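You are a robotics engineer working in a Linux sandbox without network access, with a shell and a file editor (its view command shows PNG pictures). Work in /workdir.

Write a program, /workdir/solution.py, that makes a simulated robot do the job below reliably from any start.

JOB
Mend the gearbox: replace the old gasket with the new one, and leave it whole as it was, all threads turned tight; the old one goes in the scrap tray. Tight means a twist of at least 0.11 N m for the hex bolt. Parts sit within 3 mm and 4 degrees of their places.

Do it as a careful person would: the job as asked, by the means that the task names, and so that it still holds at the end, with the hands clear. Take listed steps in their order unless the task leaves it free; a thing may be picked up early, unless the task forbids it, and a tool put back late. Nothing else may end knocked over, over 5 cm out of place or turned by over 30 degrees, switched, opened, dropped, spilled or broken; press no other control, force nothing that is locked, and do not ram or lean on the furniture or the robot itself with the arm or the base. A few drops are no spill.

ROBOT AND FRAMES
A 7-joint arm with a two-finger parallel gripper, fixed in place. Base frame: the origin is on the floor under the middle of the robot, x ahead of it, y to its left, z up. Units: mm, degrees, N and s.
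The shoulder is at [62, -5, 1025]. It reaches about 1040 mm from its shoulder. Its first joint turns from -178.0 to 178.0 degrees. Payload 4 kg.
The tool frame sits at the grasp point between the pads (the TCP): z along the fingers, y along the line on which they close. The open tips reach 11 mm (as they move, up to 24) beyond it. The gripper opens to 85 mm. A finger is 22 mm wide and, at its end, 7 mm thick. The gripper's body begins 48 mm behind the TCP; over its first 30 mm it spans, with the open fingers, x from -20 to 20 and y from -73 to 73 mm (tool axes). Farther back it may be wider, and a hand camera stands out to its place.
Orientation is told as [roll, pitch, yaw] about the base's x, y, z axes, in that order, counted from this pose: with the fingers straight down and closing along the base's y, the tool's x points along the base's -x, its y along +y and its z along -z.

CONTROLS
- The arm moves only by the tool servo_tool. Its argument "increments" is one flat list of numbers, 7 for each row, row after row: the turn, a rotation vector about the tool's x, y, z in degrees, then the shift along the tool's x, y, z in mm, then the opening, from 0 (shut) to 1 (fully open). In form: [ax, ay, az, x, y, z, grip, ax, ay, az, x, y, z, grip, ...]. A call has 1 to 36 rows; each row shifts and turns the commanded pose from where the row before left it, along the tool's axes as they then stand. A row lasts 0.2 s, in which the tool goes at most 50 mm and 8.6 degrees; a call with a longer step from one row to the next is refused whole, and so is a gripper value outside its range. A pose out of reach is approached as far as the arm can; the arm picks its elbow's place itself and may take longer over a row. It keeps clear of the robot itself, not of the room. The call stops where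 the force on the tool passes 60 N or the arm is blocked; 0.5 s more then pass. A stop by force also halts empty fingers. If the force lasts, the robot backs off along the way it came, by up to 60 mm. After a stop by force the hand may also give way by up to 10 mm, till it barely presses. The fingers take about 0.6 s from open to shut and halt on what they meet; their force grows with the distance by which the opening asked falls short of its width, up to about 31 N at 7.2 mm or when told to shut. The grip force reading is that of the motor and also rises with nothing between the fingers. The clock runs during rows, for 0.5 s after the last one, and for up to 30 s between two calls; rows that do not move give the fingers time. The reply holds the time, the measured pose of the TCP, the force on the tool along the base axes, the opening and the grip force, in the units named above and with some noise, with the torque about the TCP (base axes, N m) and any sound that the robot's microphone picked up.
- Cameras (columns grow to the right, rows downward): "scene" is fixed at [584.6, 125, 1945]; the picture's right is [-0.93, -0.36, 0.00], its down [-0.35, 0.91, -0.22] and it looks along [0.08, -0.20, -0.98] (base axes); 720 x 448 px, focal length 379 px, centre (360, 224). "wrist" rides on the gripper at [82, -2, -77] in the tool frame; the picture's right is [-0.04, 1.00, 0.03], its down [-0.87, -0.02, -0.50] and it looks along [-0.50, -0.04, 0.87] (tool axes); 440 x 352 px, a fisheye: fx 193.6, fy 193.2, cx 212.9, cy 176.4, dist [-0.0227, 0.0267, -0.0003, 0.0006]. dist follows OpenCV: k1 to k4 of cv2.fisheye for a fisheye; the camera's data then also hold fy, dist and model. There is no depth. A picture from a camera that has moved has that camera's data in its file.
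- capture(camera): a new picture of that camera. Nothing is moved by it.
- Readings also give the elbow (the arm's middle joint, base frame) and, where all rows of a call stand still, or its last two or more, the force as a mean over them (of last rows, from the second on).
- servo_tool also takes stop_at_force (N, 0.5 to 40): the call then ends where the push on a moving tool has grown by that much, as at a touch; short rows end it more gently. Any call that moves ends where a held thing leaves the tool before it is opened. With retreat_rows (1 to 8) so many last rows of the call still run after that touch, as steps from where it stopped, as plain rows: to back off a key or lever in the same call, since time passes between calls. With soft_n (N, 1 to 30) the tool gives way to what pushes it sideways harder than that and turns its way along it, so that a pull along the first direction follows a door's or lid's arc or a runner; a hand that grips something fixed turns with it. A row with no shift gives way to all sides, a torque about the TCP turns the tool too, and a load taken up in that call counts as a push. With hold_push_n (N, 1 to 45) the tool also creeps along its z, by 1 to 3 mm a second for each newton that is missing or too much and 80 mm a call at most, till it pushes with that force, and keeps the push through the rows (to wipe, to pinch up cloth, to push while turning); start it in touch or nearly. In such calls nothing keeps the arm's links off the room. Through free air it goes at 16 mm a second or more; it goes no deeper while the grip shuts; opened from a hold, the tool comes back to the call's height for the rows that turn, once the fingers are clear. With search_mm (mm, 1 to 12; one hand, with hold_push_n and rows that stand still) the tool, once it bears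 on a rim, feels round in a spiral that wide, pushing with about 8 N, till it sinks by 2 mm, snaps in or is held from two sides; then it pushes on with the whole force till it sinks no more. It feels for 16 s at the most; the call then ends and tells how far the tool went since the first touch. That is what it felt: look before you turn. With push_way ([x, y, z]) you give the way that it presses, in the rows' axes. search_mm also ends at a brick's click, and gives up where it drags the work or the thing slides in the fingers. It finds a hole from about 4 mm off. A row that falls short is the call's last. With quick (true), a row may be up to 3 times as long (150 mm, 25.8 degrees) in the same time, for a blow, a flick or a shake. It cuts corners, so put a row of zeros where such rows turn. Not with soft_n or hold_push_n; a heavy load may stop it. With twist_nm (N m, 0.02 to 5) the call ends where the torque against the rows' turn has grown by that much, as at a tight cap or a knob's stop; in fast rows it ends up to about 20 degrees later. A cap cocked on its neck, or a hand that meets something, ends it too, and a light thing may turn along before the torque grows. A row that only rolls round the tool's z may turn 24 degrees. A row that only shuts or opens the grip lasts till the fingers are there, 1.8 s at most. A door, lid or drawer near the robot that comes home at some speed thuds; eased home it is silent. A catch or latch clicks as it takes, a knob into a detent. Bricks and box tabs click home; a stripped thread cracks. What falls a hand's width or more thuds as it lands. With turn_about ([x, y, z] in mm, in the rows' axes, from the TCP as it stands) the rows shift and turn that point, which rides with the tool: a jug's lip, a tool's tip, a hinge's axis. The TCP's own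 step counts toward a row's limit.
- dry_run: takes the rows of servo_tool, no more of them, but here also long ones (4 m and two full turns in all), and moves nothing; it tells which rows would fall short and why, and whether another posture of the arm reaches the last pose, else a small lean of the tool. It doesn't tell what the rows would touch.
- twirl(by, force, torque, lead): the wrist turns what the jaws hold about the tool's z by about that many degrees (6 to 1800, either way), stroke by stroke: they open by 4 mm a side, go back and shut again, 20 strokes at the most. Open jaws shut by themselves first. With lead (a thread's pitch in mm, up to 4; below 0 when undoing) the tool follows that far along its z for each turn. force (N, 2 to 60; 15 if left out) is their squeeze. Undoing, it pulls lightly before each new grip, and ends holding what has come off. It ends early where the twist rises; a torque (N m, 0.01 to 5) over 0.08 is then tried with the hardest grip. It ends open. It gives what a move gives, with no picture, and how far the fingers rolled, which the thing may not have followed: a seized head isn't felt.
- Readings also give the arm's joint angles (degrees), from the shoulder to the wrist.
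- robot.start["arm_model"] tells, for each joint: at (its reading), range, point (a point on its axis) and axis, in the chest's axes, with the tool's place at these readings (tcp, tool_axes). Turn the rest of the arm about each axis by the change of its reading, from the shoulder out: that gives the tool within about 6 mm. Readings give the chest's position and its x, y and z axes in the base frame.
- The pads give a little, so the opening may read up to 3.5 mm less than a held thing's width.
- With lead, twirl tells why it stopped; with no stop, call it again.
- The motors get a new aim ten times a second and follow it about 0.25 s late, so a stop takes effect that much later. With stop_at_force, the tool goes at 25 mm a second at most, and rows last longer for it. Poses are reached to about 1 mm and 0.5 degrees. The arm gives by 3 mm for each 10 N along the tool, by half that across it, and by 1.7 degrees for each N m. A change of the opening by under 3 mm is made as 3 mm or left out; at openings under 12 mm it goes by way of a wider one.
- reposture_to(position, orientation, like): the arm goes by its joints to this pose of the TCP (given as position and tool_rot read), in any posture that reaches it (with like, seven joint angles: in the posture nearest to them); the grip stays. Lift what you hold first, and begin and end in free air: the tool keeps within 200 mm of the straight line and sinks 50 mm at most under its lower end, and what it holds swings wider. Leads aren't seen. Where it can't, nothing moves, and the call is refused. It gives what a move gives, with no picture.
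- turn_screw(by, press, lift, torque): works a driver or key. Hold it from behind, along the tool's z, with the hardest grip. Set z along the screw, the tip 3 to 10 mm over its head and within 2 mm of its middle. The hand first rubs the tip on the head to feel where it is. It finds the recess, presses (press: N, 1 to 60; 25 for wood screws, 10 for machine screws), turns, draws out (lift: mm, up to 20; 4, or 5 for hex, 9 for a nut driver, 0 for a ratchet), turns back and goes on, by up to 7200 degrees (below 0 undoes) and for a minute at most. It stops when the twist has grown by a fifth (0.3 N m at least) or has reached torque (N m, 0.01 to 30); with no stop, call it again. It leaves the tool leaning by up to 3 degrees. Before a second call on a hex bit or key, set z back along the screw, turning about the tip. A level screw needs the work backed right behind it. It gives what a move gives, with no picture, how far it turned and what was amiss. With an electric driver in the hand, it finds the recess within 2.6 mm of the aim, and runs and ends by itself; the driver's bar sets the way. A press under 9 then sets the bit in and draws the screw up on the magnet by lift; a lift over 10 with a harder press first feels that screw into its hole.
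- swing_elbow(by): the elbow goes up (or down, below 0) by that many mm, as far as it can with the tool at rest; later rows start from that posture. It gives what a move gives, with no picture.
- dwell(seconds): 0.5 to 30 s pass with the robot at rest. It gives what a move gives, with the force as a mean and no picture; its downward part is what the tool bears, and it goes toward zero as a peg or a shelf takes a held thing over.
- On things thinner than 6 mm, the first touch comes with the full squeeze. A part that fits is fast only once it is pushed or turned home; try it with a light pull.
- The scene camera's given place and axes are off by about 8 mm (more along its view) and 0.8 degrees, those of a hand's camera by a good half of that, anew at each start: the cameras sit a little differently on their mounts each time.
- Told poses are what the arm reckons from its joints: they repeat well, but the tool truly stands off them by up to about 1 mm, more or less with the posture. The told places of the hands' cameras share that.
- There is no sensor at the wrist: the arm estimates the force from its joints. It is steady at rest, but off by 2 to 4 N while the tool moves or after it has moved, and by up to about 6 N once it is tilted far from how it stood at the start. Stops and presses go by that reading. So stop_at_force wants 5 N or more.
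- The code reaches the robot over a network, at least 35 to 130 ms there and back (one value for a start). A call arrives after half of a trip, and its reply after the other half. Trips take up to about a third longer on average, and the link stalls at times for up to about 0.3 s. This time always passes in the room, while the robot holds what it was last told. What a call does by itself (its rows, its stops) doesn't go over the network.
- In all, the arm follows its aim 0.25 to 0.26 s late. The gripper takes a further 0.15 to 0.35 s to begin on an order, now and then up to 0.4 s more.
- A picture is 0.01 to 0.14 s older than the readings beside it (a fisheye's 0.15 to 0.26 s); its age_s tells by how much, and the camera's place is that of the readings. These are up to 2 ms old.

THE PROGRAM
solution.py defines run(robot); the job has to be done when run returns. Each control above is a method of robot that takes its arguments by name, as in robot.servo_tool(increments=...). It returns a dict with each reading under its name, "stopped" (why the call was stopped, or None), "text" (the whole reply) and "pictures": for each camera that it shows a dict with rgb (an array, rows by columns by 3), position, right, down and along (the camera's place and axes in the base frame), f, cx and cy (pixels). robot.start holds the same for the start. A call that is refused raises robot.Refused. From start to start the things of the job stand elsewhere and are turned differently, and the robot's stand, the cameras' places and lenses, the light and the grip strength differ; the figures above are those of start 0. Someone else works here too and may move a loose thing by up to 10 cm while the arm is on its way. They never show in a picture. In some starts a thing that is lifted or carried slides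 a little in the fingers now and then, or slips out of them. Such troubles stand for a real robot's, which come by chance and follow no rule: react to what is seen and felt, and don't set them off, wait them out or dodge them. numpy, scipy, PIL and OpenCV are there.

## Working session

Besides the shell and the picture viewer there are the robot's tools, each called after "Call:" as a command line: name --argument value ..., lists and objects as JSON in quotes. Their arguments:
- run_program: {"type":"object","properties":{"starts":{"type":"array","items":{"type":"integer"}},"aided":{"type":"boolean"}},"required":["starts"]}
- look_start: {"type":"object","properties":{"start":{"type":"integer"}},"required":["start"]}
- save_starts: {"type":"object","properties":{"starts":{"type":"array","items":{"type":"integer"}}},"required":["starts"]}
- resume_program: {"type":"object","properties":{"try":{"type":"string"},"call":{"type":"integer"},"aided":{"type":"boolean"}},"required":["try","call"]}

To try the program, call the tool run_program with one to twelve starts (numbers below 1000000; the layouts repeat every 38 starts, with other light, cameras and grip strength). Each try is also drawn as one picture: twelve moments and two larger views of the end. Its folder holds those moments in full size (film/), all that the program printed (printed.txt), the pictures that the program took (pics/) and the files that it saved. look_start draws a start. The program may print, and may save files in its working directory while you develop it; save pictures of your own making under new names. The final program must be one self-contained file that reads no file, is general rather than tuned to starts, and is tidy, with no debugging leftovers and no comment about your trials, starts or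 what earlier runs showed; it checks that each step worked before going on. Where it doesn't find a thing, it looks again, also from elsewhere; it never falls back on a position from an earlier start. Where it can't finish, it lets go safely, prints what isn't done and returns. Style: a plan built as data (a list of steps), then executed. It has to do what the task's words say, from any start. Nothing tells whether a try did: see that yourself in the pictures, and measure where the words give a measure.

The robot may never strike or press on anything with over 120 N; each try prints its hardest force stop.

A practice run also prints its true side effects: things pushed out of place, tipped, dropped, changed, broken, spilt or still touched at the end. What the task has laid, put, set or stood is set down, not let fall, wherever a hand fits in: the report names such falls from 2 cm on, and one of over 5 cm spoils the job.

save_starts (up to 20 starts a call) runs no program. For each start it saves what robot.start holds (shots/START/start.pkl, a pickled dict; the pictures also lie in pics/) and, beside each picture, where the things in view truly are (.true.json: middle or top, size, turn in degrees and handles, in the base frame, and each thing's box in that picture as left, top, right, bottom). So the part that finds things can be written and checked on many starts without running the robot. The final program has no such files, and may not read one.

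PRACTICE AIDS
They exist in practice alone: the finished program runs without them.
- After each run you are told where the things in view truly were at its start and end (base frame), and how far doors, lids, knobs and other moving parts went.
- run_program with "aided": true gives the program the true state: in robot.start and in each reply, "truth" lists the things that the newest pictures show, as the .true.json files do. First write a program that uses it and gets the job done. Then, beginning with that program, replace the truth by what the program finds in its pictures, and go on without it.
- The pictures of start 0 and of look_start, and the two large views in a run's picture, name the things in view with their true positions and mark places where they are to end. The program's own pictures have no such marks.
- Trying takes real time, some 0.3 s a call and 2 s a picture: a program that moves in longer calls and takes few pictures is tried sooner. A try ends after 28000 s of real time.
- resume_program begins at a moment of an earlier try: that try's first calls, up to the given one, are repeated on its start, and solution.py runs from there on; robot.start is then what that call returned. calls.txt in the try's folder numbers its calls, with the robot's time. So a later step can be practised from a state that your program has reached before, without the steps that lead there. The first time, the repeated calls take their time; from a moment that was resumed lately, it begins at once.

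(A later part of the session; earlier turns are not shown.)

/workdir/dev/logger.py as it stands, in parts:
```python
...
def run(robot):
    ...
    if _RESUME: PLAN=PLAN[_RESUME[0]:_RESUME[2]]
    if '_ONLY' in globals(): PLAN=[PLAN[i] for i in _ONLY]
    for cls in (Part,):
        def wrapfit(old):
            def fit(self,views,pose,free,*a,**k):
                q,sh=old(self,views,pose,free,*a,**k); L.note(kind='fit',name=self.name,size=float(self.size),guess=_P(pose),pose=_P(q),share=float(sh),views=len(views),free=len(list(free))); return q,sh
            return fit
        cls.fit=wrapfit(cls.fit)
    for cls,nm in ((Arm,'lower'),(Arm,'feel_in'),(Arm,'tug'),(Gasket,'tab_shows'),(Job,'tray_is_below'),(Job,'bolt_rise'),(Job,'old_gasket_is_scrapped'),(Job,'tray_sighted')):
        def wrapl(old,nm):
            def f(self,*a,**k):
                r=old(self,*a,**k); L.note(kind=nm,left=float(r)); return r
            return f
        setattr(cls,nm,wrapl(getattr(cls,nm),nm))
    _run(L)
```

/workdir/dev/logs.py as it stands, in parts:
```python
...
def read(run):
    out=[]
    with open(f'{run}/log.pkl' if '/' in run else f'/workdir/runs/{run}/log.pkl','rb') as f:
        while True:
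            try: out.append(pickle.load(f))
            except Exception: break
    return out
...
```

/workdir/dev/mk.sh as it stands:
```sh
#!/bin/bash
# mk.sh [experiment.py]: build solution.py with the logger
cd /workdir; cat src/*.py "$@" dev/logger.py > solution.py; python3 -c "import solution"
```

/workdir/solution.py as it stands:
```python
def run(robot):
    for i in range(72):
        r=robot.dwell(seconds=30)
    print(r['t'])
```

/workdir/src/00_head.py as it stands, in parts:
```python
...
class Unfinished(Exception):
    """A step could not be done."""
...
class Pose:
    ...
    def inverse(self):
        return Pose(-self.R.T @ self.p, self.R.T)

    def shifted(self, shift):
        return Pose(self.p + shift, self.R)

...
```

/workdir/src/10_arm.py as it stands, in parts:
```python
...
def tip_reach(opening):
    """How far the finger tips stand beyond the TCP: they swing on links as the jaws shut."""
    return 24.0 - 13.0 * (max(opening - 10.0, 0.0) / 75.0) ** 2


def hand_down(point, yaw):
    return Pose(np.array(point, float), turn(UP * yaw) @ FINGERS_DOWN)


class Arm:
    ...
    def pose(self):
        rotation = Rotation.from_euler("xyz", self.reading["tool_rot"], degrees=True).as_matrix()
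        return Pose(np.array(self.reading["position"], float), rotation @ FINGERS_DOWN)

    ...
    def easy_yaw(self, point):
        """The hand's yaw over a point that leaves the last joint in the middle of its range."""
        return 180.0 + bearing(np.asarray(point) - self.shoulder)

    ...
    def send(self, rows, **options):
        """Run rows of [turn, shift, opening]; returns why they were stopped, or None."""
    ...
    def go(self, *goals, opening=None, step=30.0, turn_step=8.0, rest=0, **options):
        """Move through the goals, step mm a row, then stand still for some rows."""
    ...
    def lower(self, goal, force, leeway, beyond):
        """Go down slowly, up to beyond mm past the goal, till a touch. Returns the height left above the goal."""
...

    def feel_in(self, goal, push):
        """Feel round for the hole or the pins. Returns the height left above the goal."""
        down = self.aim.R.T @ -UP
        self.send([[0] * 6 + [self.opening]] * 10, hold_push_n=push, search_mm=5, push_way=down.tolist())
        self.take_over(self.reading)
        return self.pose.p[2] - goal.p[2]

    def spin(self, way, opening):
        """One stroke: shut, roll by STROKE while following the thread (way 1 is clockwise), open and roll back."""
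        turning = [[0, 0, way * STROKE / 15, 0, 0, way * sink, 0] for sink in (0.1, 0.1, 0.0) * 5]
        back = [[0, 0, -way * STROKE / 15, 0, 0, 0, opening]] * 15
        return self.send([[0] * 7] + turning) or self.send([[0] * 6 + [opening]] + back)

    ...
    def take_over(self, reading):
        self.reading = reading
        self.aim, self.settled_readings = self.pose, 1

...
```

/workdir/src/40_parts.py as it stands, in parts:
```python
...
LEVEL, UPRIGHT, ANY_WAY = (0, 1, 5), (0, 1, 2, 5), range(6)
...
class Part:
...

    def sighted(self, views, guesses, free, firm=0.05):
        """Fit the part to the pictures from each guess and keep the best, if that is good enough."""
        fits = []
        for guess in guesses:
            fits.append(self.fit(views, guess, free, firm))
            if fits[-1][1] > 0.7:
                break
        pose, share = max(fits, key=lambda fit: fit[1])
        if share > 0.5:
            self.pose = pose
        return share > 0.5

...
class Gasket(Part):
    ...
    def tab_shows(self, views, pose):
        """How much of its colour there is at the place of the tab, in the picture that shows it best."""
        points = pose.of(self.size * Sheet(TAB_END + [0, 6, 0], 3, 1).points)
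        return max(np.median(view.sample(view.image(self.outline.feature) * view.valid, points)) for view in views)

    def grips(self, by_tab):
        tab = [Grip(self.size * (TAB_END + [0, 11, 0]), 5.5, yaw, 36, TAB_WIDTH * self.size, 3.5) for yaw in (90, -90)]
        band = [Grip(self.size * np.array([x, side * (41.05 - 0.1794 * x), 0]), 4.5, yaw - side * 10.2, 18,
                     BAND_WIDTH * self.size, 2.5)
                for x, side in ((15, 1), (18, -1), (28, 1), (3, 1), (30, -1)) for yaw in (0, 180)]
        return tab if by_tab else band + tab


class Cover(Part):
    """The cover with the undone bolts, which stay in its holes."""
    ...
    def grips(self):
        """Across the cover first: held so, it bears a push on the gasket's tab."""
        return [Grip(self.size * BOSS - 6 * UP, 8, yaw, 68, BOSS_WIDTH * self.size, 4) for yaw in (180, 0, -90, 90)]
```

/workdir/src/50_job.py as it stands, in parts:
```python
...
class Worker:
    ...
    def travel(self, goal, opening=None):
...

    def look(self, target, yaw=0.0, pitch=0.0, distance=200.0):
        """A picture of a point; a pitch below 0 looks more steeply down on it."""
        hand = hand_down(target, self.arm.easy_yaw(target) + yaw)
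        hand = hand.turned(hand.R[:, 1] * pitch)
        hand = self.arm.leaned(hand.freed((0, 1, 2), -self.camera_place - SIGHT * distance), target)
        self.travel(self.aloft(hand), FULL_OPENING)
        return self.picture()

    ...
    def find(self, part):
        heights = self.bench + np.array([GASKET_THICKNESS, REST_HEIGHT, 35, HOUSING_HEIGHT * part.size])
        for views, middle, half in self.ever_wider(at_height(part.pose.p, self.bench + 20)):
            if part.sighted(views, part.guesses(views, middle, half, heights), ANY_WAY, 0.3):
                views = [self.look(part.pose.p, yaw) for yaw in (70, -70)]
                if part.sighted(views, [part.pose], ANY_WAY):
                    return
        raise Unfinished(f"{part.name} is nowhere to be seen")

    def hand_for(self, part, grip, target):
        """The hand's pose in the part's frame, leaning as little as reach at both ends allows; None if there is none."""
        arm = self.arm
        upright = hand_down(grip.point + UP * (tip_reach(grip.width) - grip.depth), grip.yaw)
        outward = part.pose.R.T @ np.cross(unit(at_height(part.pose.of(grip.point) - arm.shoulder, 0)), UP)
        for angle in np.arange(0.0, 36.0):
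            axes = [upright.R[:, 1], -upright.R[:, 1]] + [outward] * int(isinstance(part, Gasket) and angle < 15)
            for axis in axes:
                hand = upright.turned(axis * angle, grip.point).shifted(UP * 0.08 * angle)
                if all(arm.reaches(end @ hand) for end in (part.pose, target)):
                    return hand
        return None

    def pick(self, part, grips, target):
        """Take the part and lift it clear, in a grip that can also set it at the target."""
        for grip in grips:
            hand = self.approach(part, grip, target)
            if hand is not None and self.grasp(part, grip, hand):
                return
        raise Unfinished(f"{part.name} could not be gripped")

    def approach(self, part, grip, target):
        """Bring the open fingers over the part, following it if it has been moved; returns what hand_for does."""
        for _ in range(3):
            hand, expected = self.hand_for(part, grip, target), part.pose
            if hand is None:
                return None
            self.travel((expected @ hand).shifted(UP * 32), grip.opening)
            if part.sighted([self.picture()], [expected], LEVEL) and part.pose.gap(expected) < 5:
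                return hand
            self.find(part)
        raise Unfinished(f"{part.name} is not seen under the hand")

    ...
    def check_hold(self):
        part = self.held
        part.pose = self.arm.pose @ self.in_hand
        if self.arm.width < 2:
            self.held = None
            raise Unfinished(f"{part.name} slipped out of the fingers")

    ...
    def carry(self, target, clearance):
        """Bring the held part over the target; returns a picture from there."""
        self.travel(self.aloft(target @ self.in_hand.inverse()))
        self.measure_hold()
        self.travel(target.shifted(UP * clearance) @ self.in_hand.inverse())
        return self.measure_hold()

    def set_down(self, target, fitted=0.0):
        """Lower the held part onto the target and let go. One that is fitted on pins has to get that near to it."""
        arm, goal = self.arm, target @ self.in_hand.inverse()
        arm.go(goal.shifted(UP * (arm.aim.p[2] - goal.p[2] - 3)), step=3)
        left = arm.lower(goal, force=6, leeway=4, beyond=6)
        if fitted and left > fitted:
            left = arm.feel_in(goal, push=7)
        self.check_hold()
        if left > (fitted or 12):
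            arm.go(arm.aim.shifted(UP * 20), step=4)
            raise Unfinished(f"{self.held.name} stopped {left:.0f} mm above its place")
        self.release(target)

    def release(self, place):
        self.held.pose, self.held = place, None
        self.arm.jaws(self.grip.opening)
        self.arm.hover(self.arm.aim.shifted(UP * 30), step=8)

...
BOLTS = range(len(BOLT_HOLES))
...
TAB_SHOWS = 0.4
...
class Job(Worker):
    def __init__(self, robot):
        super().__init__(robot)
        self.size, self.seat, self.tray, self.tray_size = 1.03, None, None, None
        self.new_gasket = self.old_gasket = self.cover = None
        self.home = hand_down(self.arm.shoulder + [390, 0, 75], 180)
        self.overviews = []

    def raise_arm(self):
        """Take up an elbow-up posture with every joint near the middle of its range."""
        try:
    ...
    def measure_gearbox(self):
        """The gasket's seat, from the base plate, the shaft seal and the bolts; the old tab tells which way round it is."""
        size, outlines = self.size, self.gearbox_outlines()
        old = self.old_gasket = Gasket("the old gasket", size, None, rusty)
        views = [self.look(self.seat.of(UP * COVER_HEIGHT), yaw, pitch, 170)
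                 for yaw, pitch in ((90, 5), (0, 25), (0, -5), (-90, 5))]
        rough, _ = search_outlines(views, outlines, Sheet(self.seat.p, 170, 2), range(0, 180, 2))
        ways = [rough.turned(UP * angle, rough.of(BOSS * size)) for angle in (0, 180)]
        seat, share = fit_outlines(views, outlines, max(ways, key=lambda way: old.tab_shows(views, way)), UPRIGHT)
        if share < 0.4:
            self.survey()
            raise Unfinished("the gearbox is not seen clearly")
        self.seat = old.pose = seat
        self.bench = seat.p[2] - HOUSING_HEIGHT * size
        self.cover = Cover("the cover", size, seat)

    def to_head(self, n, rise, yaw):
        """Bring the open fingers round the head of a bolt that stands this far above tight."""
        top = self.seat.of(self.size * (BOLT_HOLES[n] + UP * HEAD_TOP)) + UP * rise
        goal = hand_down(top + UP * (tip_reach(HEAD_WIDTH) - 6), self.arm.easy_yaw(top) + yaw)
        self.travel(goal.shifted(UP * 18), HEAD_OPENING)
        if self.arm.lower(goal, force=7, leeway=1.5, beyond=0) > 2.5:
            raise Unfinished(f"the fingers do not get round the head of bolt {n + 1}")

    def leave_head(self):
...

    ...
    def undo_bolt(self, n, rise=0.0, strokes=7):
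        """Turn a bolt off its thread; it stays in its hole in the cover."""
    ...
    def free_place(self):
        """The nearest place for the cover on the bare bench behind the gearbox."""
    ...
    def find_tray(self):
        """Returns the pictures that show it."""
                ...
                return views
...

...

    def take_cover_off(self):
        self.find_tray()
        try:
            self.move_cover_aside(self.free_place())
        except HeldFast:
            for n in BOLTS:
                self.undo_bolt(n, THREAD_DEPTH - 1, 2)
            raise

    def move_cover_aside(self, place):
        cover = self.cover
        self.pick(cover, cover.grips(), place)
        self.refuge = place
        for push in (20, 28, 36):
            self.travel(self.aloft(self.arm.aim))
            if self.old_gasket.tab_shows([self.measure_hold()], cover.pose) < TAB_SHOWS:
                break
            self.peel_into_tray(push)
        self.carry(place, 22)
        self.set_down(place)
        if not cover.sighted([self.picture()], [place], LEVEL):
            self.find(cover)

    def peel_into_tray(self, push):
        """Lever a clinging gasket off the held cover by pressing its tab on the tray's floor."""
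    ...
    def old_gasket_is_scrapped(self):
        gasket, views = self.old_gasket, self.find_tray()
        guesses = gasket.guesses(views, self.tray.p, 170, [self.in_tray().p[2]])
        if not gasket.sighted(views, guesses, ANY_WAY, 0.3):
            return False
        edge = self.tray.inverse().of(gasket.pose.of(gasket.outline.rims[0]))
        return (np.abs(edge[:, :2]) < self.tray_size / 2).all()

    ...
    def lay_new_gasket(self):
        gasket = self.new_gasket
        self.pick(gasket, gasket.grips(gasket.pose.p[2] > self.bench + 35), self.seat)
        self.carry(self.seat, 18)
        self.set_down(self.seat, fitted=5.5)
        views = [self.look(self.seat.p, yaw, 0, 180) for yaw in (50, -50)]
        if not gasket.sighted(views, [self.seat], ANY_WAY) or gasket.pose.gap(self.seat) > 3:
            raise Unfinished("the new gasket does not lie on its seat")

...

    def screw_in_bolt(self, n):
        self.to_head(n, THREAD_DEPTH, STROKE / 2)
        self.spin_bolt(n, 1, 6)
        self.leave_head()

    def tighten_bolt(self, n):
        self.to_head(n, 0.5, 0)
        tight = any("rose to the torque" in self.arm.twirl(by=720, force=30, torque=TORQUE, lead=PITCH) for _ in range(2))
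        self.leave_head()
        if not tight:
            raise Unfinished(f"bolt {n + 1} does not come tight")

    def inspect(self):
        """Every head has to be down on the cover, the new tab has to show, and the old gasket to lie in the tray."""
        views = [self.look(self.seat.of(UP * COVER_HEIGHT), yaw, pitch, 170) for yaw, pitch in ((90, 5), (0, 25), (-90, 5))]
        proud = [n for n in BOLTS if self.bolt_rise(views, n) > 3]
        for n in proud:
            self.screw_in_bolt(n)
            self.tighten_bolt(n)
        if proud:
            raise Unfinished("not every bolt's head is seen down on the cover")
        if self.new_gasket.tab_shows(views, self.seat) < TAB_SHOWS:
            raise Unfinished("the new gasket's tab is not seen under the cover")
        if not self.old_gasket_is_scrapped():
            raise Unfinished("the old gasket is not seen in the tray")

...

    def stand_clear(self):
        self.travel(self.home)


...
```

Call:
resume_program --try "038_start33" --call 210 --aided true

```text
start 33: the program ran to its end; ended at 2885 s after 72 calls; force stops 0; side effects: gc cover is still touched; picture: runs/042_start33/film.png
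truly, at the start (base frame, mm): new gasket middle [717.0, 208.0, 812.0], turned 94.0 degrees; side cover middle [686.0, -142.0, 870.0], turned -94.0 degrees; hex bolt middle [716.0, -197.0, 863.0], turned -126.0 degrees; hex bolt middle [642.0, -192.0, 862.0], turned -94.0 degrees; old gasket middle [674.0, -141.0, 849.0], turned -94.0 degrees; scrap top [658.0, -389.0, 799.0], turned -94.0 degrees; bolt block middle [713.0, 43.0, 809.0], turned -70.0 degrees; gasket rest middle [712.0, 197.0, 803.0], turned -81.0 degrees
truly, at the end (base frame, mm): new gasket middle [674.0, -141.0, 849.0], turned -94.0 degrees; side cover middle [686.0, -142.0, 887.0], turned -94.0 degrees; hex bolt middle [716.0, -199.0, 884.0], turned -106.0 degrees; hex bolt middle [642.0, -194.0, 886.0], turned -109.0 degrees; old gasket middle [659.0, -389.0, 800.0], turned -94.0 degrees; scrap top [658.0, -389.0, 799.0], turned -94.0 degrees; bolt block middle [713.0, 43.0, 809.0], turned -70.0 degrees; scrap tray middle [658.0, -389.0, 809.0], turned -94.0 degrees; gasket rest middle [712.0, 197.0, 803.0], turned -81.0 degrees
truly, parts that move: fuel tap turns from 0 (shut) to 60 (open) degrees: 0.1 at the start, 0.1 to 0.1 on the way, 0.1 at the end; choke lever turns from 0 (shut) to 45 (open) degrees: -0 at the start, -0 to -0 on the way, -0 at the end; throttle lever turns from 0 (shut) to 30 (open) degrees: 0 at the start, 0 to 0 on the way, 0 at the end
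2884.6
```

```bash
cd /workdir; for d in runs/038*; do echo $d $(stat -c %y $d/solution.py | cut -c12-19) $(stat -c %y $d/log.pkl | cut -c12-19); done
python3 - <<'EOF'
s=open('src/50_job.py').read()
def rep(a,b):
    global s
    assert s.count(a)==1,(a,s.count(a))
    s=s.replace(a,b)
def between(a,b,new):
    global s
    i=s.index(a); j=s.index(b,i); s=s[:i]+new+s[j:]
between("    def set_down(self","    def release(self",'''    def set_down(self, target, snug=12.0):
        """Lower the held part onto the target and let go; stopped more than snug above it, feel for its pins first."""
        arm, goal = self.arm, target @ self.in_hand.inverse()
        arm.go(goal.shifted(UP * (arm.aim.p[2] - goal.p[2] - 3)), step=3)
        left = arm.lower(goal, force=6, leeway=2, beyond=6)
        self.check_hold()
        if left > 12:
            arm.go(arm.aim.shifted(UP * 20), step=4)
            raise Unfinished(f"{self.held.name} stopped {left:.0f} mm above its place")
        if left > snug:
            arm.feel_in(push=7)
        self.release(target)

''')
rep('''    def look(self, target''','''    def feel_top(self, top, force=6):
        """Touch a level face with the shut fingers; returns how much higher it is than the point given."""
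        arm = self.arm
        goal = hand_down(top + UP * tip_reach(0), arm.easy_yaw(top))
        self.travel(goal.shifted(UP * 14), 0)
        rise = arm.lower(goal, force, leeway=-6, beyond=8)
        arm.go(goal.shifted(UP * 14))
        return rise

    def look(self, target''')
rep('''        self.seat = old.pose = seat
        self.bench = seat.p[2] - HOUSING_HEIGHT * size
        self.cover = Cover("the cover", size, seat)
''','''        rise = self.feel_top(seat.of(BOSS * size))
        if abs(rise) > 5:
            raise Unfinished("the cover is not felt where it is seen")
        self.seat = old.pose = seat.shifted(UP * rise)
        self.bench = self.seat.p[2] - HOUSING_HEIGHT * size
        self.cover = Cover("the cover", size, self.seat)
''')
between("    def to_head(self","        goal = hand_down(top + UP * (tip",'''    def head_top(self, n):
        return self.seat.of(self.size * (BOLT_HOLES[n] + UP * HEAD_TOP))

    def to_head(self, n, rise, yaw):
        """Bring the open fingers round the head of a bolt that stands this far above tight."""
        top = self.head_top(n) + UP * rise
''')
between("    def take_cover_off(self","        for push in (20",'''    def pick_cover(self, target):
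        try:
            self.pick(self.cover, self.cover.grips(), target)
        except HeldFast:
            for n in BOLTS:
                self.undo_bolt(n, THREAD_DEPTH - 1, strokes=1)
            raise

    def take_cover_off(self):
        self.find_tray()
        self.move_cover_aside(self.free_place())

    def move_cover_aside(self, place):
        cover = self.cover
        self.pick_cover(place)
        self.refuge = place
''')
between("        self.set_down(self.seat, fitted=5.5)","    def screw_in_bolt",'''        self.set_down(self.seat, snug=7)
        views = [self.look(self.seat.p, yaw, 0, 180) for yaw in (50, -50)]
        if not gasket.sighted(views, [self.seat], ANY_WAY) or gasket.pose.gap(self.seat) > 4 or gasket.pose.tilt > 1.5:
            raise Unfinished("the new gasket does not lie flat on its seat")

    def refit_cover(self):
        self.pick_cover(self.seat)
        self.carry(self.seat, 22)
        self.set_down(self.seat, snug=3.5)
        views = [self.look(self.seat.of(UP * COVER_HEIGHT), yaw, 0, 170) for yaw in (70, -70)]
        if not self.cover.sighted(views, [self.seat], ANY_WAY) or self.cover.pose.gap(self.seat) > 8:
            raise Unfinished("the cover is not seen on its seat")
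        if self.feel_top(self.seat.of(BOSS * self.size), force=12) > 1.8:
            raise Unfinished("the cover does not go down on its pins")

''')
rep('''            raise Unfinished(f"bolt {n + 1} does not come tight")
''','''            raise Unfinished(f"bolt {n + 1} does not come tight")
        if abs(self.feel_top(self.head_top(n))) > 2:
            raise Unfinished(f"the head of bolt {n + 1} is not down on the cover")
''')
between("    def inspect(self","    def stand_clear",'''    def inspect(self):
        if self.new_gasket.tab_shows([self.look(self.seat.p, 90, 0, 180)], self.seat) < TAB_SHOWS:
            raise Unfinished("the new gasket's tab is not seen under the cover")
        if not self.old_gasket_is_scrapped():
            raise Unfinished("the old gasket is not seen in the tray")

''')
rep("for _ in range(2))\n        self.leave_head()\n        if not tight","for _ in range(2))\n        self.leave_head()\n        if not tight")
open('src/50_job.py','w').write(s)
s=open('src/10_arm.py').read()
between("    def feel_in(self","    def spin(self",'''    def feel_in(self, push):
        """Feel round for the pins with the held part."""
        down = self.aim.R.T @ -UP
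        self.send([[0] * 6 + [self.opening]] * 10, hold_push_n=push, search_mm=3, push_way=down.tolist())
        self.take_over(self.reading)

''')
open('src/10_arm.py','w').write(s)
s=open('src/40_parts.py').read()
rep("0]), 4.5, yaw - side","0]), 4.0, yaw - side")
open('src/40_parts.py','w').write(s)
s=open('src/50_job.py').read()
rep("shifted(UP * 0.08 * angle)","shifted(UP * 0.1 * angle)")
open('src/50_job.py','w').write(s)
s=open('dev/logger.py').read()
s=s.replace("(Job,'bolt_rise'),","(Worker,'feel_top'),").replace("(Arm,'feel_in'),","")
open('dev/logger.py','w').write(s)
EOF
for r in 13 33 37 22; do python3 dev/trace.py 038_start$r 'take the cover|old gasket' -q | cut -c1-110 | grep -v 'fit the cover v1'; done
```

```text
runs/038_start12 21:04:57 21:29:27
runs/038_start13 21:05:16 21:18:50
runs/038_start14 21:04:57 21:29:10
runs/038_start22 21:05:16 21:33:03
runs/038_start33 21:04:58 21:22:16
runs/038_start37 21:04:57 21:21:48
## 8 take the cover off @ 111
     tray_sighted 1.0
     lower -0.4
     tab_shows 0.1
     lower 1.2
## 9 put the old gasket in the scrap tray @ 134
     tray_sighted 1.0
    fit the old gasket v2 f6 sh 0.26 moved 5.1 tilt 4.8 err [ -70.9 -271.4  -50.4] 174.0 ttilt 0
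     old_gasket_is_scrapped 0.0
    fit the cover v2 f6 sh 0.78 moved 2.8 tilt 2.0 err [ 0.7 -0.2 -0.5] -0.5 ttilt 0
    fit the cover v2 f6 sh 0.73 moved 1.2 tilt 1.3 err [ 0.4 -0.2 -1. ] -0.2 ttilt 0
     tab_shows 0.1
    fit the old gasket v1 f3 sh 0.79 moved 0.3 tilt 0.0 err [-0.5 -1.  -1.9] -0.1 ttilt 0
     lower 0.1
    fit the old gasket v1 f6 sh 0.81 moved 1.0 tilt 0.6 err [ 0.3 -0.2 -0.8] -0.3 ttilt 0
    fit the old gasket v1 f6 sh 0.88 moved 0.9 tilt 0.5 err [-0. -0. -1.] 0.2 ttilt 1
     tray_is_below 1.0
     lower 8.3
     tray_sighted 1.0
    fit the old gasket v2 f6 sh 0.99 moved 1.9 tilt 0.3 err [-0.6 -0.6 -0.6] 0.1 ttilt 0
     old_gasket_is_scrapped 1.0
## 8 take the cover off @ 111
     tray_sighted 1.0
     lower 0.1
     tab_shows -0.1
     lower -0.2
## 9 put the old gasket in the scrap tray @ 134
     tray_sighted 1.0
    fit the old gasket v2 f6 sh 0.35 moved 5.5 tilt 4.6 err [ -27.1 -196.1  -48. ] 93.5 ttilt 0
     old_gasket_is_scrapped 0.0
    fit the cover v2 f6 sh 0.95 moved 2.7 tilt 0.3 err [-0.7  0.6 -0.6] -0.0 ttilt 0
    fit the cover v2 f6 sh 0.94 moved 1.4 tilt 0.6 err [-0.8  0.6 -1.9] 0.2 ttilt 0
     tab_shows 0.1
    fit the old gasket v1 f3 sh 0.63 moved 0.5 tilt 0.0 err [-0.5  0.1 -1.1] 0.2 ttilt 0
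     lower 0.2
    fit the old gasket v1 f6 sh 0.83 moved 1.0 tilt 0.2 err [-0.5  1.3 -1.7] 0.3 ttilt 0
    fit the old gasket v1 f6 sh 0.82 moved 1.3 tilt 0.1 err [-0.7  1.1 -0.7] -0.1 ttilt 0
     tray_is_below 1.0
     lower 4.6
     tray_sighted 1.0
    fit the old gasket v2 f6 sh 0.97 moved 2.1 tilt 0.4 err [-0.5  1.3 -0.6] -0.2 ttilt 0
     old_gasket_is_scrapped 1.0
## 8 take the cover off @ 111
     tray_sighted 1.0
     lower -0.1
     tab_shows -0.1
     lower 1.8
## 9 put the old gasket in the scrap tray @ 134
     tray_sighted 1.0
    fit the old gasket v2 f6 sh 0.48 moved 6.4 tilt 3.1 err [-256.4 -197.1    8.1] 92.2 ttilt 0
     old_gasket_is_scrapped 0.0
    fit the cover v2 f6 sh 0.83 moved 1.3 tilt 0.7 err [ 0.3  0.6 -1.2] -0.5 ttilt 0
    fit the cover v2 f6 sh 0.76 moved 1.2 tilt 1.3 err [ 0.1  0.6 -2.1] -0.4 ttilt 0
     tab_shows 0.7
     lower -0.1
     tab_shows 0.8
     tray_is_below 1.0
     tab_shows -1.3
     lower 3.0
     tray_sighted 1.0
    fit the old gasket v2 f6 sh 0.99 moved 2.5 tilt 0.4 err [-0.3  0.7  0.5] -0.3 ttilt 0
     old_gasket_is_scrapped 1.0
## 8 take the cover off @ 111
     tray_sighted 1.0
     lower 0.1
     tab_shows 1.0
     tray_is_below 1.0
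     tab_shows 0.2
     lower 2.1
## 9 put the old gasket in the scrap tray @ 143
     tray_sighted 1.0
    fit the old gasket v2 f6 sh 0.99 moved 2.3 tilt 0.8 err [ 0.3 -0.8  1.4] -0.3 ttilt 0
     old_gasket_is_scrapped 1.0
```

```bash
cd /workdir && python3 - <<'EOF'
def rep(a,b):
    global s
    assert s.count(a)==1,(a,s.count(a))
    s=s.replace(a,b)
s=open('src/40_parts.py').read()
rep("def sighted(self, views, guesses, free, firm=0.05):","def sighted(self, views, guesses, free, firm=0.05, needed=0.5):")
rep('''keep the best, if that is good enough.''','''keep the best, if the needed share of its edge is found.''')
rep('''        if share > 0.5:
            self.pose = pose
        return share > 0.5''','''        if share > needed:
            self.pose = pose
        return share > needed''')
open('src/40_parts.py','w').write(s)
s=open('src/50_job.py').read()
rep("if not gasket.sighted(views, guesses, ANY_WAY, 0.3):","if not gasket.sighted(views, guesses, ANY_WAY, 0.3, needed=0.7):")
rep("if part.sighted(views, [part.pose], ANY_WAY):","if part.sighted(views, [part.pose], ANY_WAY, needed=0.55):")
rep("        for push in (20, 28, 36):\n","        for _ in range(3):\n")
rep("self.peel_into_tray(push)","self.peel_into_tray(next(self.peel_pushes, 40))")
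rep("        self.overviews = []\n\n    def raise_arm","        self.overviews = []\n        self.peel_pushes = iter((20, 28, 36))\n\n    def raise_arm")
open('src/50_job.py','w').write(s)
EOF
dev/mk.sh
```

```text
(no output)
```

Call:
run_program --starts '[15,16,17,18,19,23,25,37]' --aided true

```text
start 15: the program ran to its end; ended at 762 s after 254 calls; force stops 0; side effects: none; picture: runs/043_start15/film.png
truly, at the start (base frame, mm): new gasket middle [659.0, 249.0, 816.0], turned 63.0 degrees; side cover middle [639.0, -63.0, 877.0], turned -87.0 degrees; hex bolt middle [676.0, 4.0, 869.0], turned -87.0 degrees; hex bolt middle [590.0, 0.0, 869.0], turned -87.0 degrees; hex bolt middle [676.0, -116.0, 869.0], turned 124.0 degrees; hex bolt middle [600.0, -120.0, 870.0], turned -162.0 degrees; old gasket middle [627.0, -64.0, 855.0], turned -87.0 degrees; scrap top [687.0, -301.0, 804.0], turned -80.0 degrees; bolt block middle [601.0, 102.0, 818.0], turned -108.0 degrees
truly, at the end (base frame, mm): new gasket middle [659.0, 249.0, 816.0], turned 63.0 degrees; side cover middle [806.0, 9.0, 821.0], turned 0.0 degrees; hex bolt middle [741.0, 49.0, 821.0], turned -2.0 degrees; hex bolt middle [742.0, -37.0, 821.0], turned 1.0 degrees; hex bolt middle [861.0, 45.0, 821.0], turned -129.0 degrees; hex bolt middle [862.0, -31.0, 821.0], turned -75.0 degrees; old gasket middle [685.0, -302.0, 805.0], turned -80.0 degrees; scrap top [687.0, -301.0, 804.0], turned -80.0 degrees; bolt block middle [601.0, 102.0, 818.0], turned -108.0 degrees; gasket rest middle [638.0, 244.0, 807.0], turned -119.0 degrees
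truly, parts that move: choke lever turns from 0 (shut) to 45 (open) degrees: -0 at the start, -0 to -0 on the way, -0 at the end; fuel tap turns from 0 (shut) to 60 (open) degrees: 0.1 at the start, 0.1 to 0.1 on the way, 0.1 at the end; throttle lever turns from 0 (shut) to 30 (open) degrees: 0 at the start, 0 to 0 on the way, 0 at the end; ignition switch turns from 0 (shut) to 90 (open) degrees: 0 at the start, 0 to 0 on the way, 0 at the end
Trouble with the step 'put the old gasket in the scrap tray': the old gasket is not seen under the hand
Trouble with the step 'put the old gasket in the scrap tray': the old gasket is not seen in the fingers
Trouble with the step 'put the old gasket in the scrap tray': the old gasket is not seen in the tray
Not done: put the old gasket in the scrap tray; lay the new gasket on the housing; put the cover back; screw bolt 1 in; screw bolt 2 in; screw bolt 3 in; screw bolt 4 in; tighten bolt 1; tighten bolt 2; tighten bolt 3; tighten bolt 4; inspect the work

start 16: the program ran to its end; ended at 1133 s after 327 calls; force stops 0; side effects: none; picture: runs/043_start16/film.png
truly, at the start (base frame, mm): new gasket middle [656.0, 206.0, 824.0], turned -90.0 degrees; side cover middle [672.0, -84.0, 883.0], turned -87.0 degrees; hex bolt middle [707.0, -18.0, 875.0], turned -87.0 degrees; hex bolt middle [623.0, -23.0, 876.0], turned -169.0 degrees; hex bolt middle [708.0, -136.0, 876.0], turned 42.0 degrees; hex bolt middle [634.0, -140.0, 875.0], turned 84.0 degrees; old gasket middle [660.0, -85.0, 862.0], turned -87.0 degrees; scrap top [713.0, -313.0, 811.0], turned -75.0 degrees; bolt block middle [671.0, 67.0, 822.0], turned -79.0 degrees
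truly, at the end (base frame, mm): new gasket middle [660.0, -85.0, 862.0], turned -87.0 degrees; side cover middle [672.0, -84.0, 883.0], turned -87.0 degrees; hex bolt middle [707.0, -18.0, 875.0], turned -115.0 degrees; hex bolt middle [623.0, -23.0, 875.0], turned -75.0 degrees; hex bolt middle [708.0, -136.0, 875.0], turned -6.0 degrees; hex bolt middle [634.0, -140.0, 875.0], turned 71.0 degrees; old gasket middle [712.0, -311.0, 812.0], turned -75.0 degrees; scrap top [713.0, -313.0, 811.0], turned -75.0 degrees; bolt block middle [671.0, 67.0, 822.0], turned -79.0 degrees; gasket rest middle [661.0, 210.0, 816.0], turned -74.0 degrees
truly, parts that move: choke lever turns from 0 (shut) to 45 (open) degrees: -0 at the start, -0 to -0 on the way, -0 at the end; fuel tap turns from 0 (shut) to 60 (open) degrees: 0.1 at the start, 0.1 to 0.1 on the way, 0.1 at the end; throttle lever turns from 0 (shut) to 30 (open) degrees: 0 at the start, 0 to 0 on the way, 0 at the end; ignition switch turns from 0 (shut) to 90 (open) degrees: 0 at the start, 0 to 0 on the way, 0 at the end
The gearbox is mended.

start 17: the program ran to its end; ended at 1244 s after 346 calls; force stops 0; side effects: none; picture: runs/043_start17/film.png
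truly, at the start (base frame, mm): new gasket middle [540.0, 316.0, 810.0], turned 133.0 degrees; side cover middle [552.0, -33.0, 867.0], turned -91.0 degrees; hex bolt middle [508.0, 32.0, 859.0], turned -91.0 degrees; hex bolt middle [585.0, -87.0, 859.0], turned -91.0 degrees; hex bolt middle [511.0, -86.0, 861.0], turned 107.0 degrees; old gasket middle [540.0, -33.0, 846.0], turned -91.0 degrees; scrap top [568.0, -270.0, 796.0], turned -93.0 degrees; bolt block middle [595.0, 146.0, 806.0], turned -91.0 degrees; gasket rest middle [548.0, 307.0, 800.0], turned -74.0 degrees
truly, at the end (base frame, mm): new gasket middle [540.0, -33.0, 846.0], turned -91.0 degrees; side cover middle [552.0, -33.0, 867.0], turned -91.0 degrees; hex bolt middle [592.0, 30.0, 859.0], turned 20.0 degrees; hex bolt middle [508.0, 32.0, 859.0], turned -72.0 degrees; hex bolt middle [585.0, -87.0, 859.0], turned 142.0 degrees; hex bolt middle [511.0, -86.0, 859.0], turned 47.0 degrees; old gasket middle [569.0, -271.0, 796.0], turned -93.0 degrees; scrap top [568.0, -270.0, 796.0], turned -93.0 degrees; bolt block middle [595.0, 146.0, 806.0], turned -91.0 degrees; scrap tray middle [568.0, -270.0, 806.0], turned -93.0 degrees; gasket rest middle [548.0, 307.0, 800.0], turned -74.0 degrees
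truly, parts that move: choke lever turns from 0 (shut) to 45 (open) degrees: -0 at the start, -0 to -0 on the way, -0 at the end; fuel tap turns from 0 (shut) to 60 (open) degrees: 0.1 at the start, 0.1 to 0.1 on the way, 0.1 at the end; throttle lever turns from 0 (shut) to 30 (open) degrees: 0 at the start, 0 to 0 on the way, 0 at the end; ignition switch turns from 0 (shut) to 90 (open) degrees: 0 at the start, 0 to 0 on the way, 0 at the end
The gearbox is mended.

start 18: the program ran to its end; ended at 1114 s after 334 calls; force stops 0; side effects: none; picture: runs/043_start18/film.png
truly, at the start (base frame, mm): new gasket middle [608.0, 174.0, 811.0], turned 80.0 degrees; side cover middle [655.0, -124.0, 868.0], turned -90.0 degrees; hex bolt middle [693.0, -61.0, 861.0], turned -58.0 degrees; hex bolt middle [610.0, -61.0, 861.0], turned -30.0 degrees; hex bolt middle [688.0, -176.0, 861.0], turned 143.0 degrees; hex bolt middle [615.0, -177.0, 861.0], turned 50.0 degrees; old gasket middle [643.0, -124.0, 847.0], turned -90.0 degrees; scrap top [661.0, -373.0, 798.0], turned -110.0 degrees; scrap tray middle [661.0, -373.0, 809.0], turned -110.0 degrees
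truly, at the end (base frame, mm): new gasket middle [643.0, -124.0, 847.0], turned -90.0 degrees; side cover middle [655.0, -124.0, 868.0], turned -90.0 degrees; hex bolt middle [693.0, -61.0, 860.0], turned 16.0 degrees; hex bolt middle [610.0, -61.0, 860.0], turned -9.0 degrees; hex bolt middle [688.0, -176.0, 860.0], turned 145.0 degrees; hex bolt middle [615.0, -177.0, 860.0], turned -10.0 degrees; old gasket middle [659.0, -373.0, 799.0], turned -110.0 degrees; scrap top [661.0, -373.0, 798.0], turned -110.0 degrees; bolt block middle [633.0, 32.0, 811.0], turned -138.0 degrees; gasket rest middle [605.0, 175.0, 802.0], turned -88.0 degrees
truly, parts that move: choke lever turns from 0 (shut) to 45 (open) degrees: -0 at the start, -0 to -0 on the way, -0 at the end; fuel tap turns from 0 (shut) to 60 (open) degrees: 0.1 at the start, 0.1 to 0.1 on the way, 0.1 at the end; throttle lever turns from 0 (shut) to 30 (open) degrees: 0 at the start, 0 to 0 on the way, 0 at the end; ignition switch turns from 0 (shut) to 90 (open) degrees: 0 at the start, 0 to 0 on the way, 0 at the end
The gearbox is mended.

start 19: the program ran to its end; ended at 1237 s after 359 calls; force stops 0; side effects: none; picture: runs/043_start19/film.png
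truly, at the start (base frame, mm): new gasket middle [718.0, 193.0, 818.0], turned 44.0 degrees; side cover middle [671.0, -115.0, 876.0], turned -95.0 degrees; old gasket middle [659.0, -114.0, 855.0], turned -95.0 degrees; scrap top [649.0, -361.0, 805.0], turned -107.0 degrees
truly, at the end (base frame, mm): new gasket middle [659.0, -114.0, 855.0], turned -95.0 degrees; side cover middle [671.0, -115.0, 876.0], turned -95.0 degrees; hex bolt middle [716.0, -55.0, 868.0], turned 69.0 degrees; hex bolt middle [632.0, -47.0, 868.0], turned 96.0 degrees; hex bolt middle [700.0, -172.0, 868.0], turned 84.0 degrees; hex bolt middle [626.0, -164.0, 868.0], turned 90.0 degrees; old gasket middle [644.0, -361.0, 805.0], turned -107.0 degrees; scrap top [649.0, -361.0, 805.0], turned -107.0 degrees; bolt block middle [733.0, 60.0, 816.0], turned -65.0 degrees; gasket rest middle [696.0, 199.0, 809.0], turned -128.0 degrees
truly, parts that move: fuel tap turns from 0 (shut) to 60 (open) degrees: 0.1 at the start, 0.1 to 0.1 on the way, 0.1 at the end; choke lever turns from 0 (shut) to 45 (open) degrees: -0 at the start, -0 to -0 on the way, -0 at the end; throttle lever turns from 0 (shut) to 30 (open) degrees: 0 at the start, 0 to 0 on the way, 0 at the end; ignition switch turns from 0 (shut) to 90 (open) degrees: 0 at the start, 0 to 0 on the way, 0 at the end
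Trouble with the step 'take the cover off': the pose was not reached
Trouble with the step 'take the cover off': the cover slipped out of the fingers
The gearbox is mended.

start 23: the program ran to its end; ended at 1030 s after 305 calls; force stops 0; side effects: none; picture: runs/043_start23/film.png
truly, at the start (base frame, mm): new gasket middle [553.0, 299.0, 811.0], turned -98.0 degrees; side cover middle [554.0, -6.0, 869.0], turned -85.0 degrees; hex bolt middle [504.0, 55.0, 863.0], turned 12.0 degrees; hex bolt middle [518.0, -62.0, 862.0], turned 70.0 degrees; old gasket middle [542.0, -7.0, 848.0], turned -85.0 degrees; scrap top [641.0, -221.0, 798.0], turned -91.0 degrees; bolt block middle [543.0, 171.0, 808.0], turned -100.0 degrees; gasket rest middle [552.0, 301.0, 802.0], turned -100.0 degrees
truly, at the end (base frame, mm): new gasket middle [543.0, -6.0, 848.0], turned -85.0 degrees; side cover middle [554.0, -6.0, 869.0], turned -85.0 degrees; hex bolt middle [588.0, 62.0, 861.0], turned 18.0 degrees; hex bolt middle [504.0, 55.0, 861.0], turned 93.0 degrees; hex bolt middle [593.0, -56.0, 861.0], turned -40.0 degrees; hex bolt middle [518.0, -62.0, 861.0], turned 138.0 degrees; old gasket middle [638.0, -221.0, 798.0], turned -91.0 degrees; scrap top [641.0, -221.0, 798.0], turned -91.0 degrees; bolt block middle [543.0, 171.0, 808.0], turned -100.0 degrees; scrap tray middle [641.0, -221.0, 808.0], turned -91.0 degrees; gasket rest middle [552.0, 301.0, 802.0], turned -100.0 degrees
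truly, parts that move: choke lever turns from 0 (shut) to 45 (open) degrees: -0 at the start, -0 to -0 on the way, -0 at the end; throttle lever turns from 0 (shut) to 30 (open) degrees: 0 at the start, 0 to 0 on the way, 0 at the end; fuel tap turns from 0 (shut) to 60 (open) degrees: 0.1 at the start, 0.1 to 0.1 on the way, 0.1 at the end; ignition switch turns from 0 (shut) to 90 (open) degrees: 0 at the start, 0 to 0 on the way, 0 at the end
The gearbox is mended.

start 25: the program ran to its end; ended at 1333 s after 361 calls; force stops 0; side effects: none; picture: runs/043_start25/film.png
truly, at the start (base frame, mm): new gasket middle [738.0, 235.0, 813.0], turned 82.0 degrees; side cover middle [673.0, -49.0, 871.0], turned -91.0 degrees; hex bolt middle [713.0, 14.0, 864.0], turned -71.0 degrees; hex bolt middle [629.0, 15.0, 865.0], turned 143.0 degrees; hex bolt middle [706.0, -103.0, 864.0], turned 173.0 degrees; hex bolt middle [632.0, -101.0, 863.0], turned -91.0 degrees; old gasket middle [661.0, -49.0, 850.0], turned -91.0 degrees; scrap top [706.0, -292.0, 801.0], turned -101.0 degrees; bolt block middle [645.0, 126.0, 812.0], turned -107.0 degrees
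truly, at the end (base frame, mm): new gasket middle [661.0, -49.0, 850.0], turned -91.0 degrees; side cover middle [673.0, -49.0, 871.0], turned -91.0 degrees; hex bolt middle [713.0, 14.0, 863.0], turned 154.0 degrees; hex bolt middle [629.0, 15.0, 863.0], turned 49.0 degrees; hex bolt middle [706.0, -103.0, 863.0], turned 149.0 degrees; hex bolt middle [632.0, -101.0, 863.0], turned 168.0 degrees; old gasket middle [701.0, -290.0, 801.0], turned -102.0 degrees; scrap top [706.0, -292.0, 801.0], turned -101.0 degrees; bolt block middle [645.0, 126.0, 812.0], turned -107.0 degrees
truly, parts that move: fuel tap turns from 0 (shut) to 60 (open) degrees: 0.1 at the start, 0.1 to 0.1 on the way, 0.1 at the end; choke lever turns from 0 (shut) to 45 (open) degrees: -0 at the start, -0 to -0 on the way, -0 at the end; throttle lever turns from 0 (shut) to 30 (open) degrees: 0 at the start, 0 to 0 on the way, 0 at the end; ignition switch turns from 0 (shut) to 90 (open) degrees: 0 at the start, 0 to 0 on the way, 0 at the end
Trouble with the step 'take the cover off': the pose was not reached
Trouble with the step 'lay the new gasket on the housing': the new gasket slipped out of the fingers
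Trouble with the step 'lay the new gasket on the housing': the new gasket could not be gripped
The gearbox is mended.

start 37: the program ran to its end; ended at 1084 s after 306 calls; force stops 0; side effects: none; picture: runs/043_start37/film.png
truly, at the start (base frame, mm): new gasket middle [779.0, 269.0, 816.0], turned -95.0 degrees; side cover middle [700.0, -12.0, 877.0], turned -93.0 degrees; hex bolt middle [743.0, 51.0, 869.0], turned -93.0 degrees; hex bolt middle [657.0, 55.0, 869.0], turned -93.0 degrees; hex bolt middle [732.0, -69.0, 869.0], turned -93.0 degrees; hex bolt middle [657.0, -65.0, 869.0], turned -93.0 degrees; old gasket middle [688.0, -12.0, 856.0], turned -93.0 degrees; scrap top [676.0, -239.0, 804.0], turned -100.0 degrees
truly, at the end (base frame, mm): new gasket middle [688.0, -12.0, 856.0], turned -93.0 degrees; side cover middle [701.0, -13.0, 877.0], turned -93.0 degrees; hex bolt middle [743.0, 51.0, 869.0], turned 21.0 degrees; hex bolt middle [657.0, 55.0, 869.0], turned 16.0 degrees; hex bolt middle [732.0, -69.0, 869.0], turned 7.0 degrees; hex bolt middle [657.0, -65.0, 869.0], turned -60.0 degrees; old gasket middle [670.0, -238.0, 805.0], turned -99.0 degrees; scrap top [676.0, -239.0, 804.0], turned -100.0 degrees; bolt block middle [746.0, 141.0, 819.0], turned 72.0 degrees; scrap tray middle [676.0, -239.0, 815.0], turned -100.0 degrees
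truly, parts that move: fuel tap turns from 0 (shut) to 60 (open) degrees: 0.1 at the start, 0.1 to 0.1 on the way, 0.1 at the end; choke lever turns from 0 (shut) to 45 (open) degrees: -0 at the start, -0 to -0 on the way, -0 at the end; throttle lever turns from 0 (shut) to 30 (open) degrees: 0 at the start, 0 to 0 on the way, 0 at the end; ignition switch turns from 0 (shut) to 90 (open) degrees: 0 at the start, 0 to 0 on the way, 0 at the end
The gearbox is mended.
```

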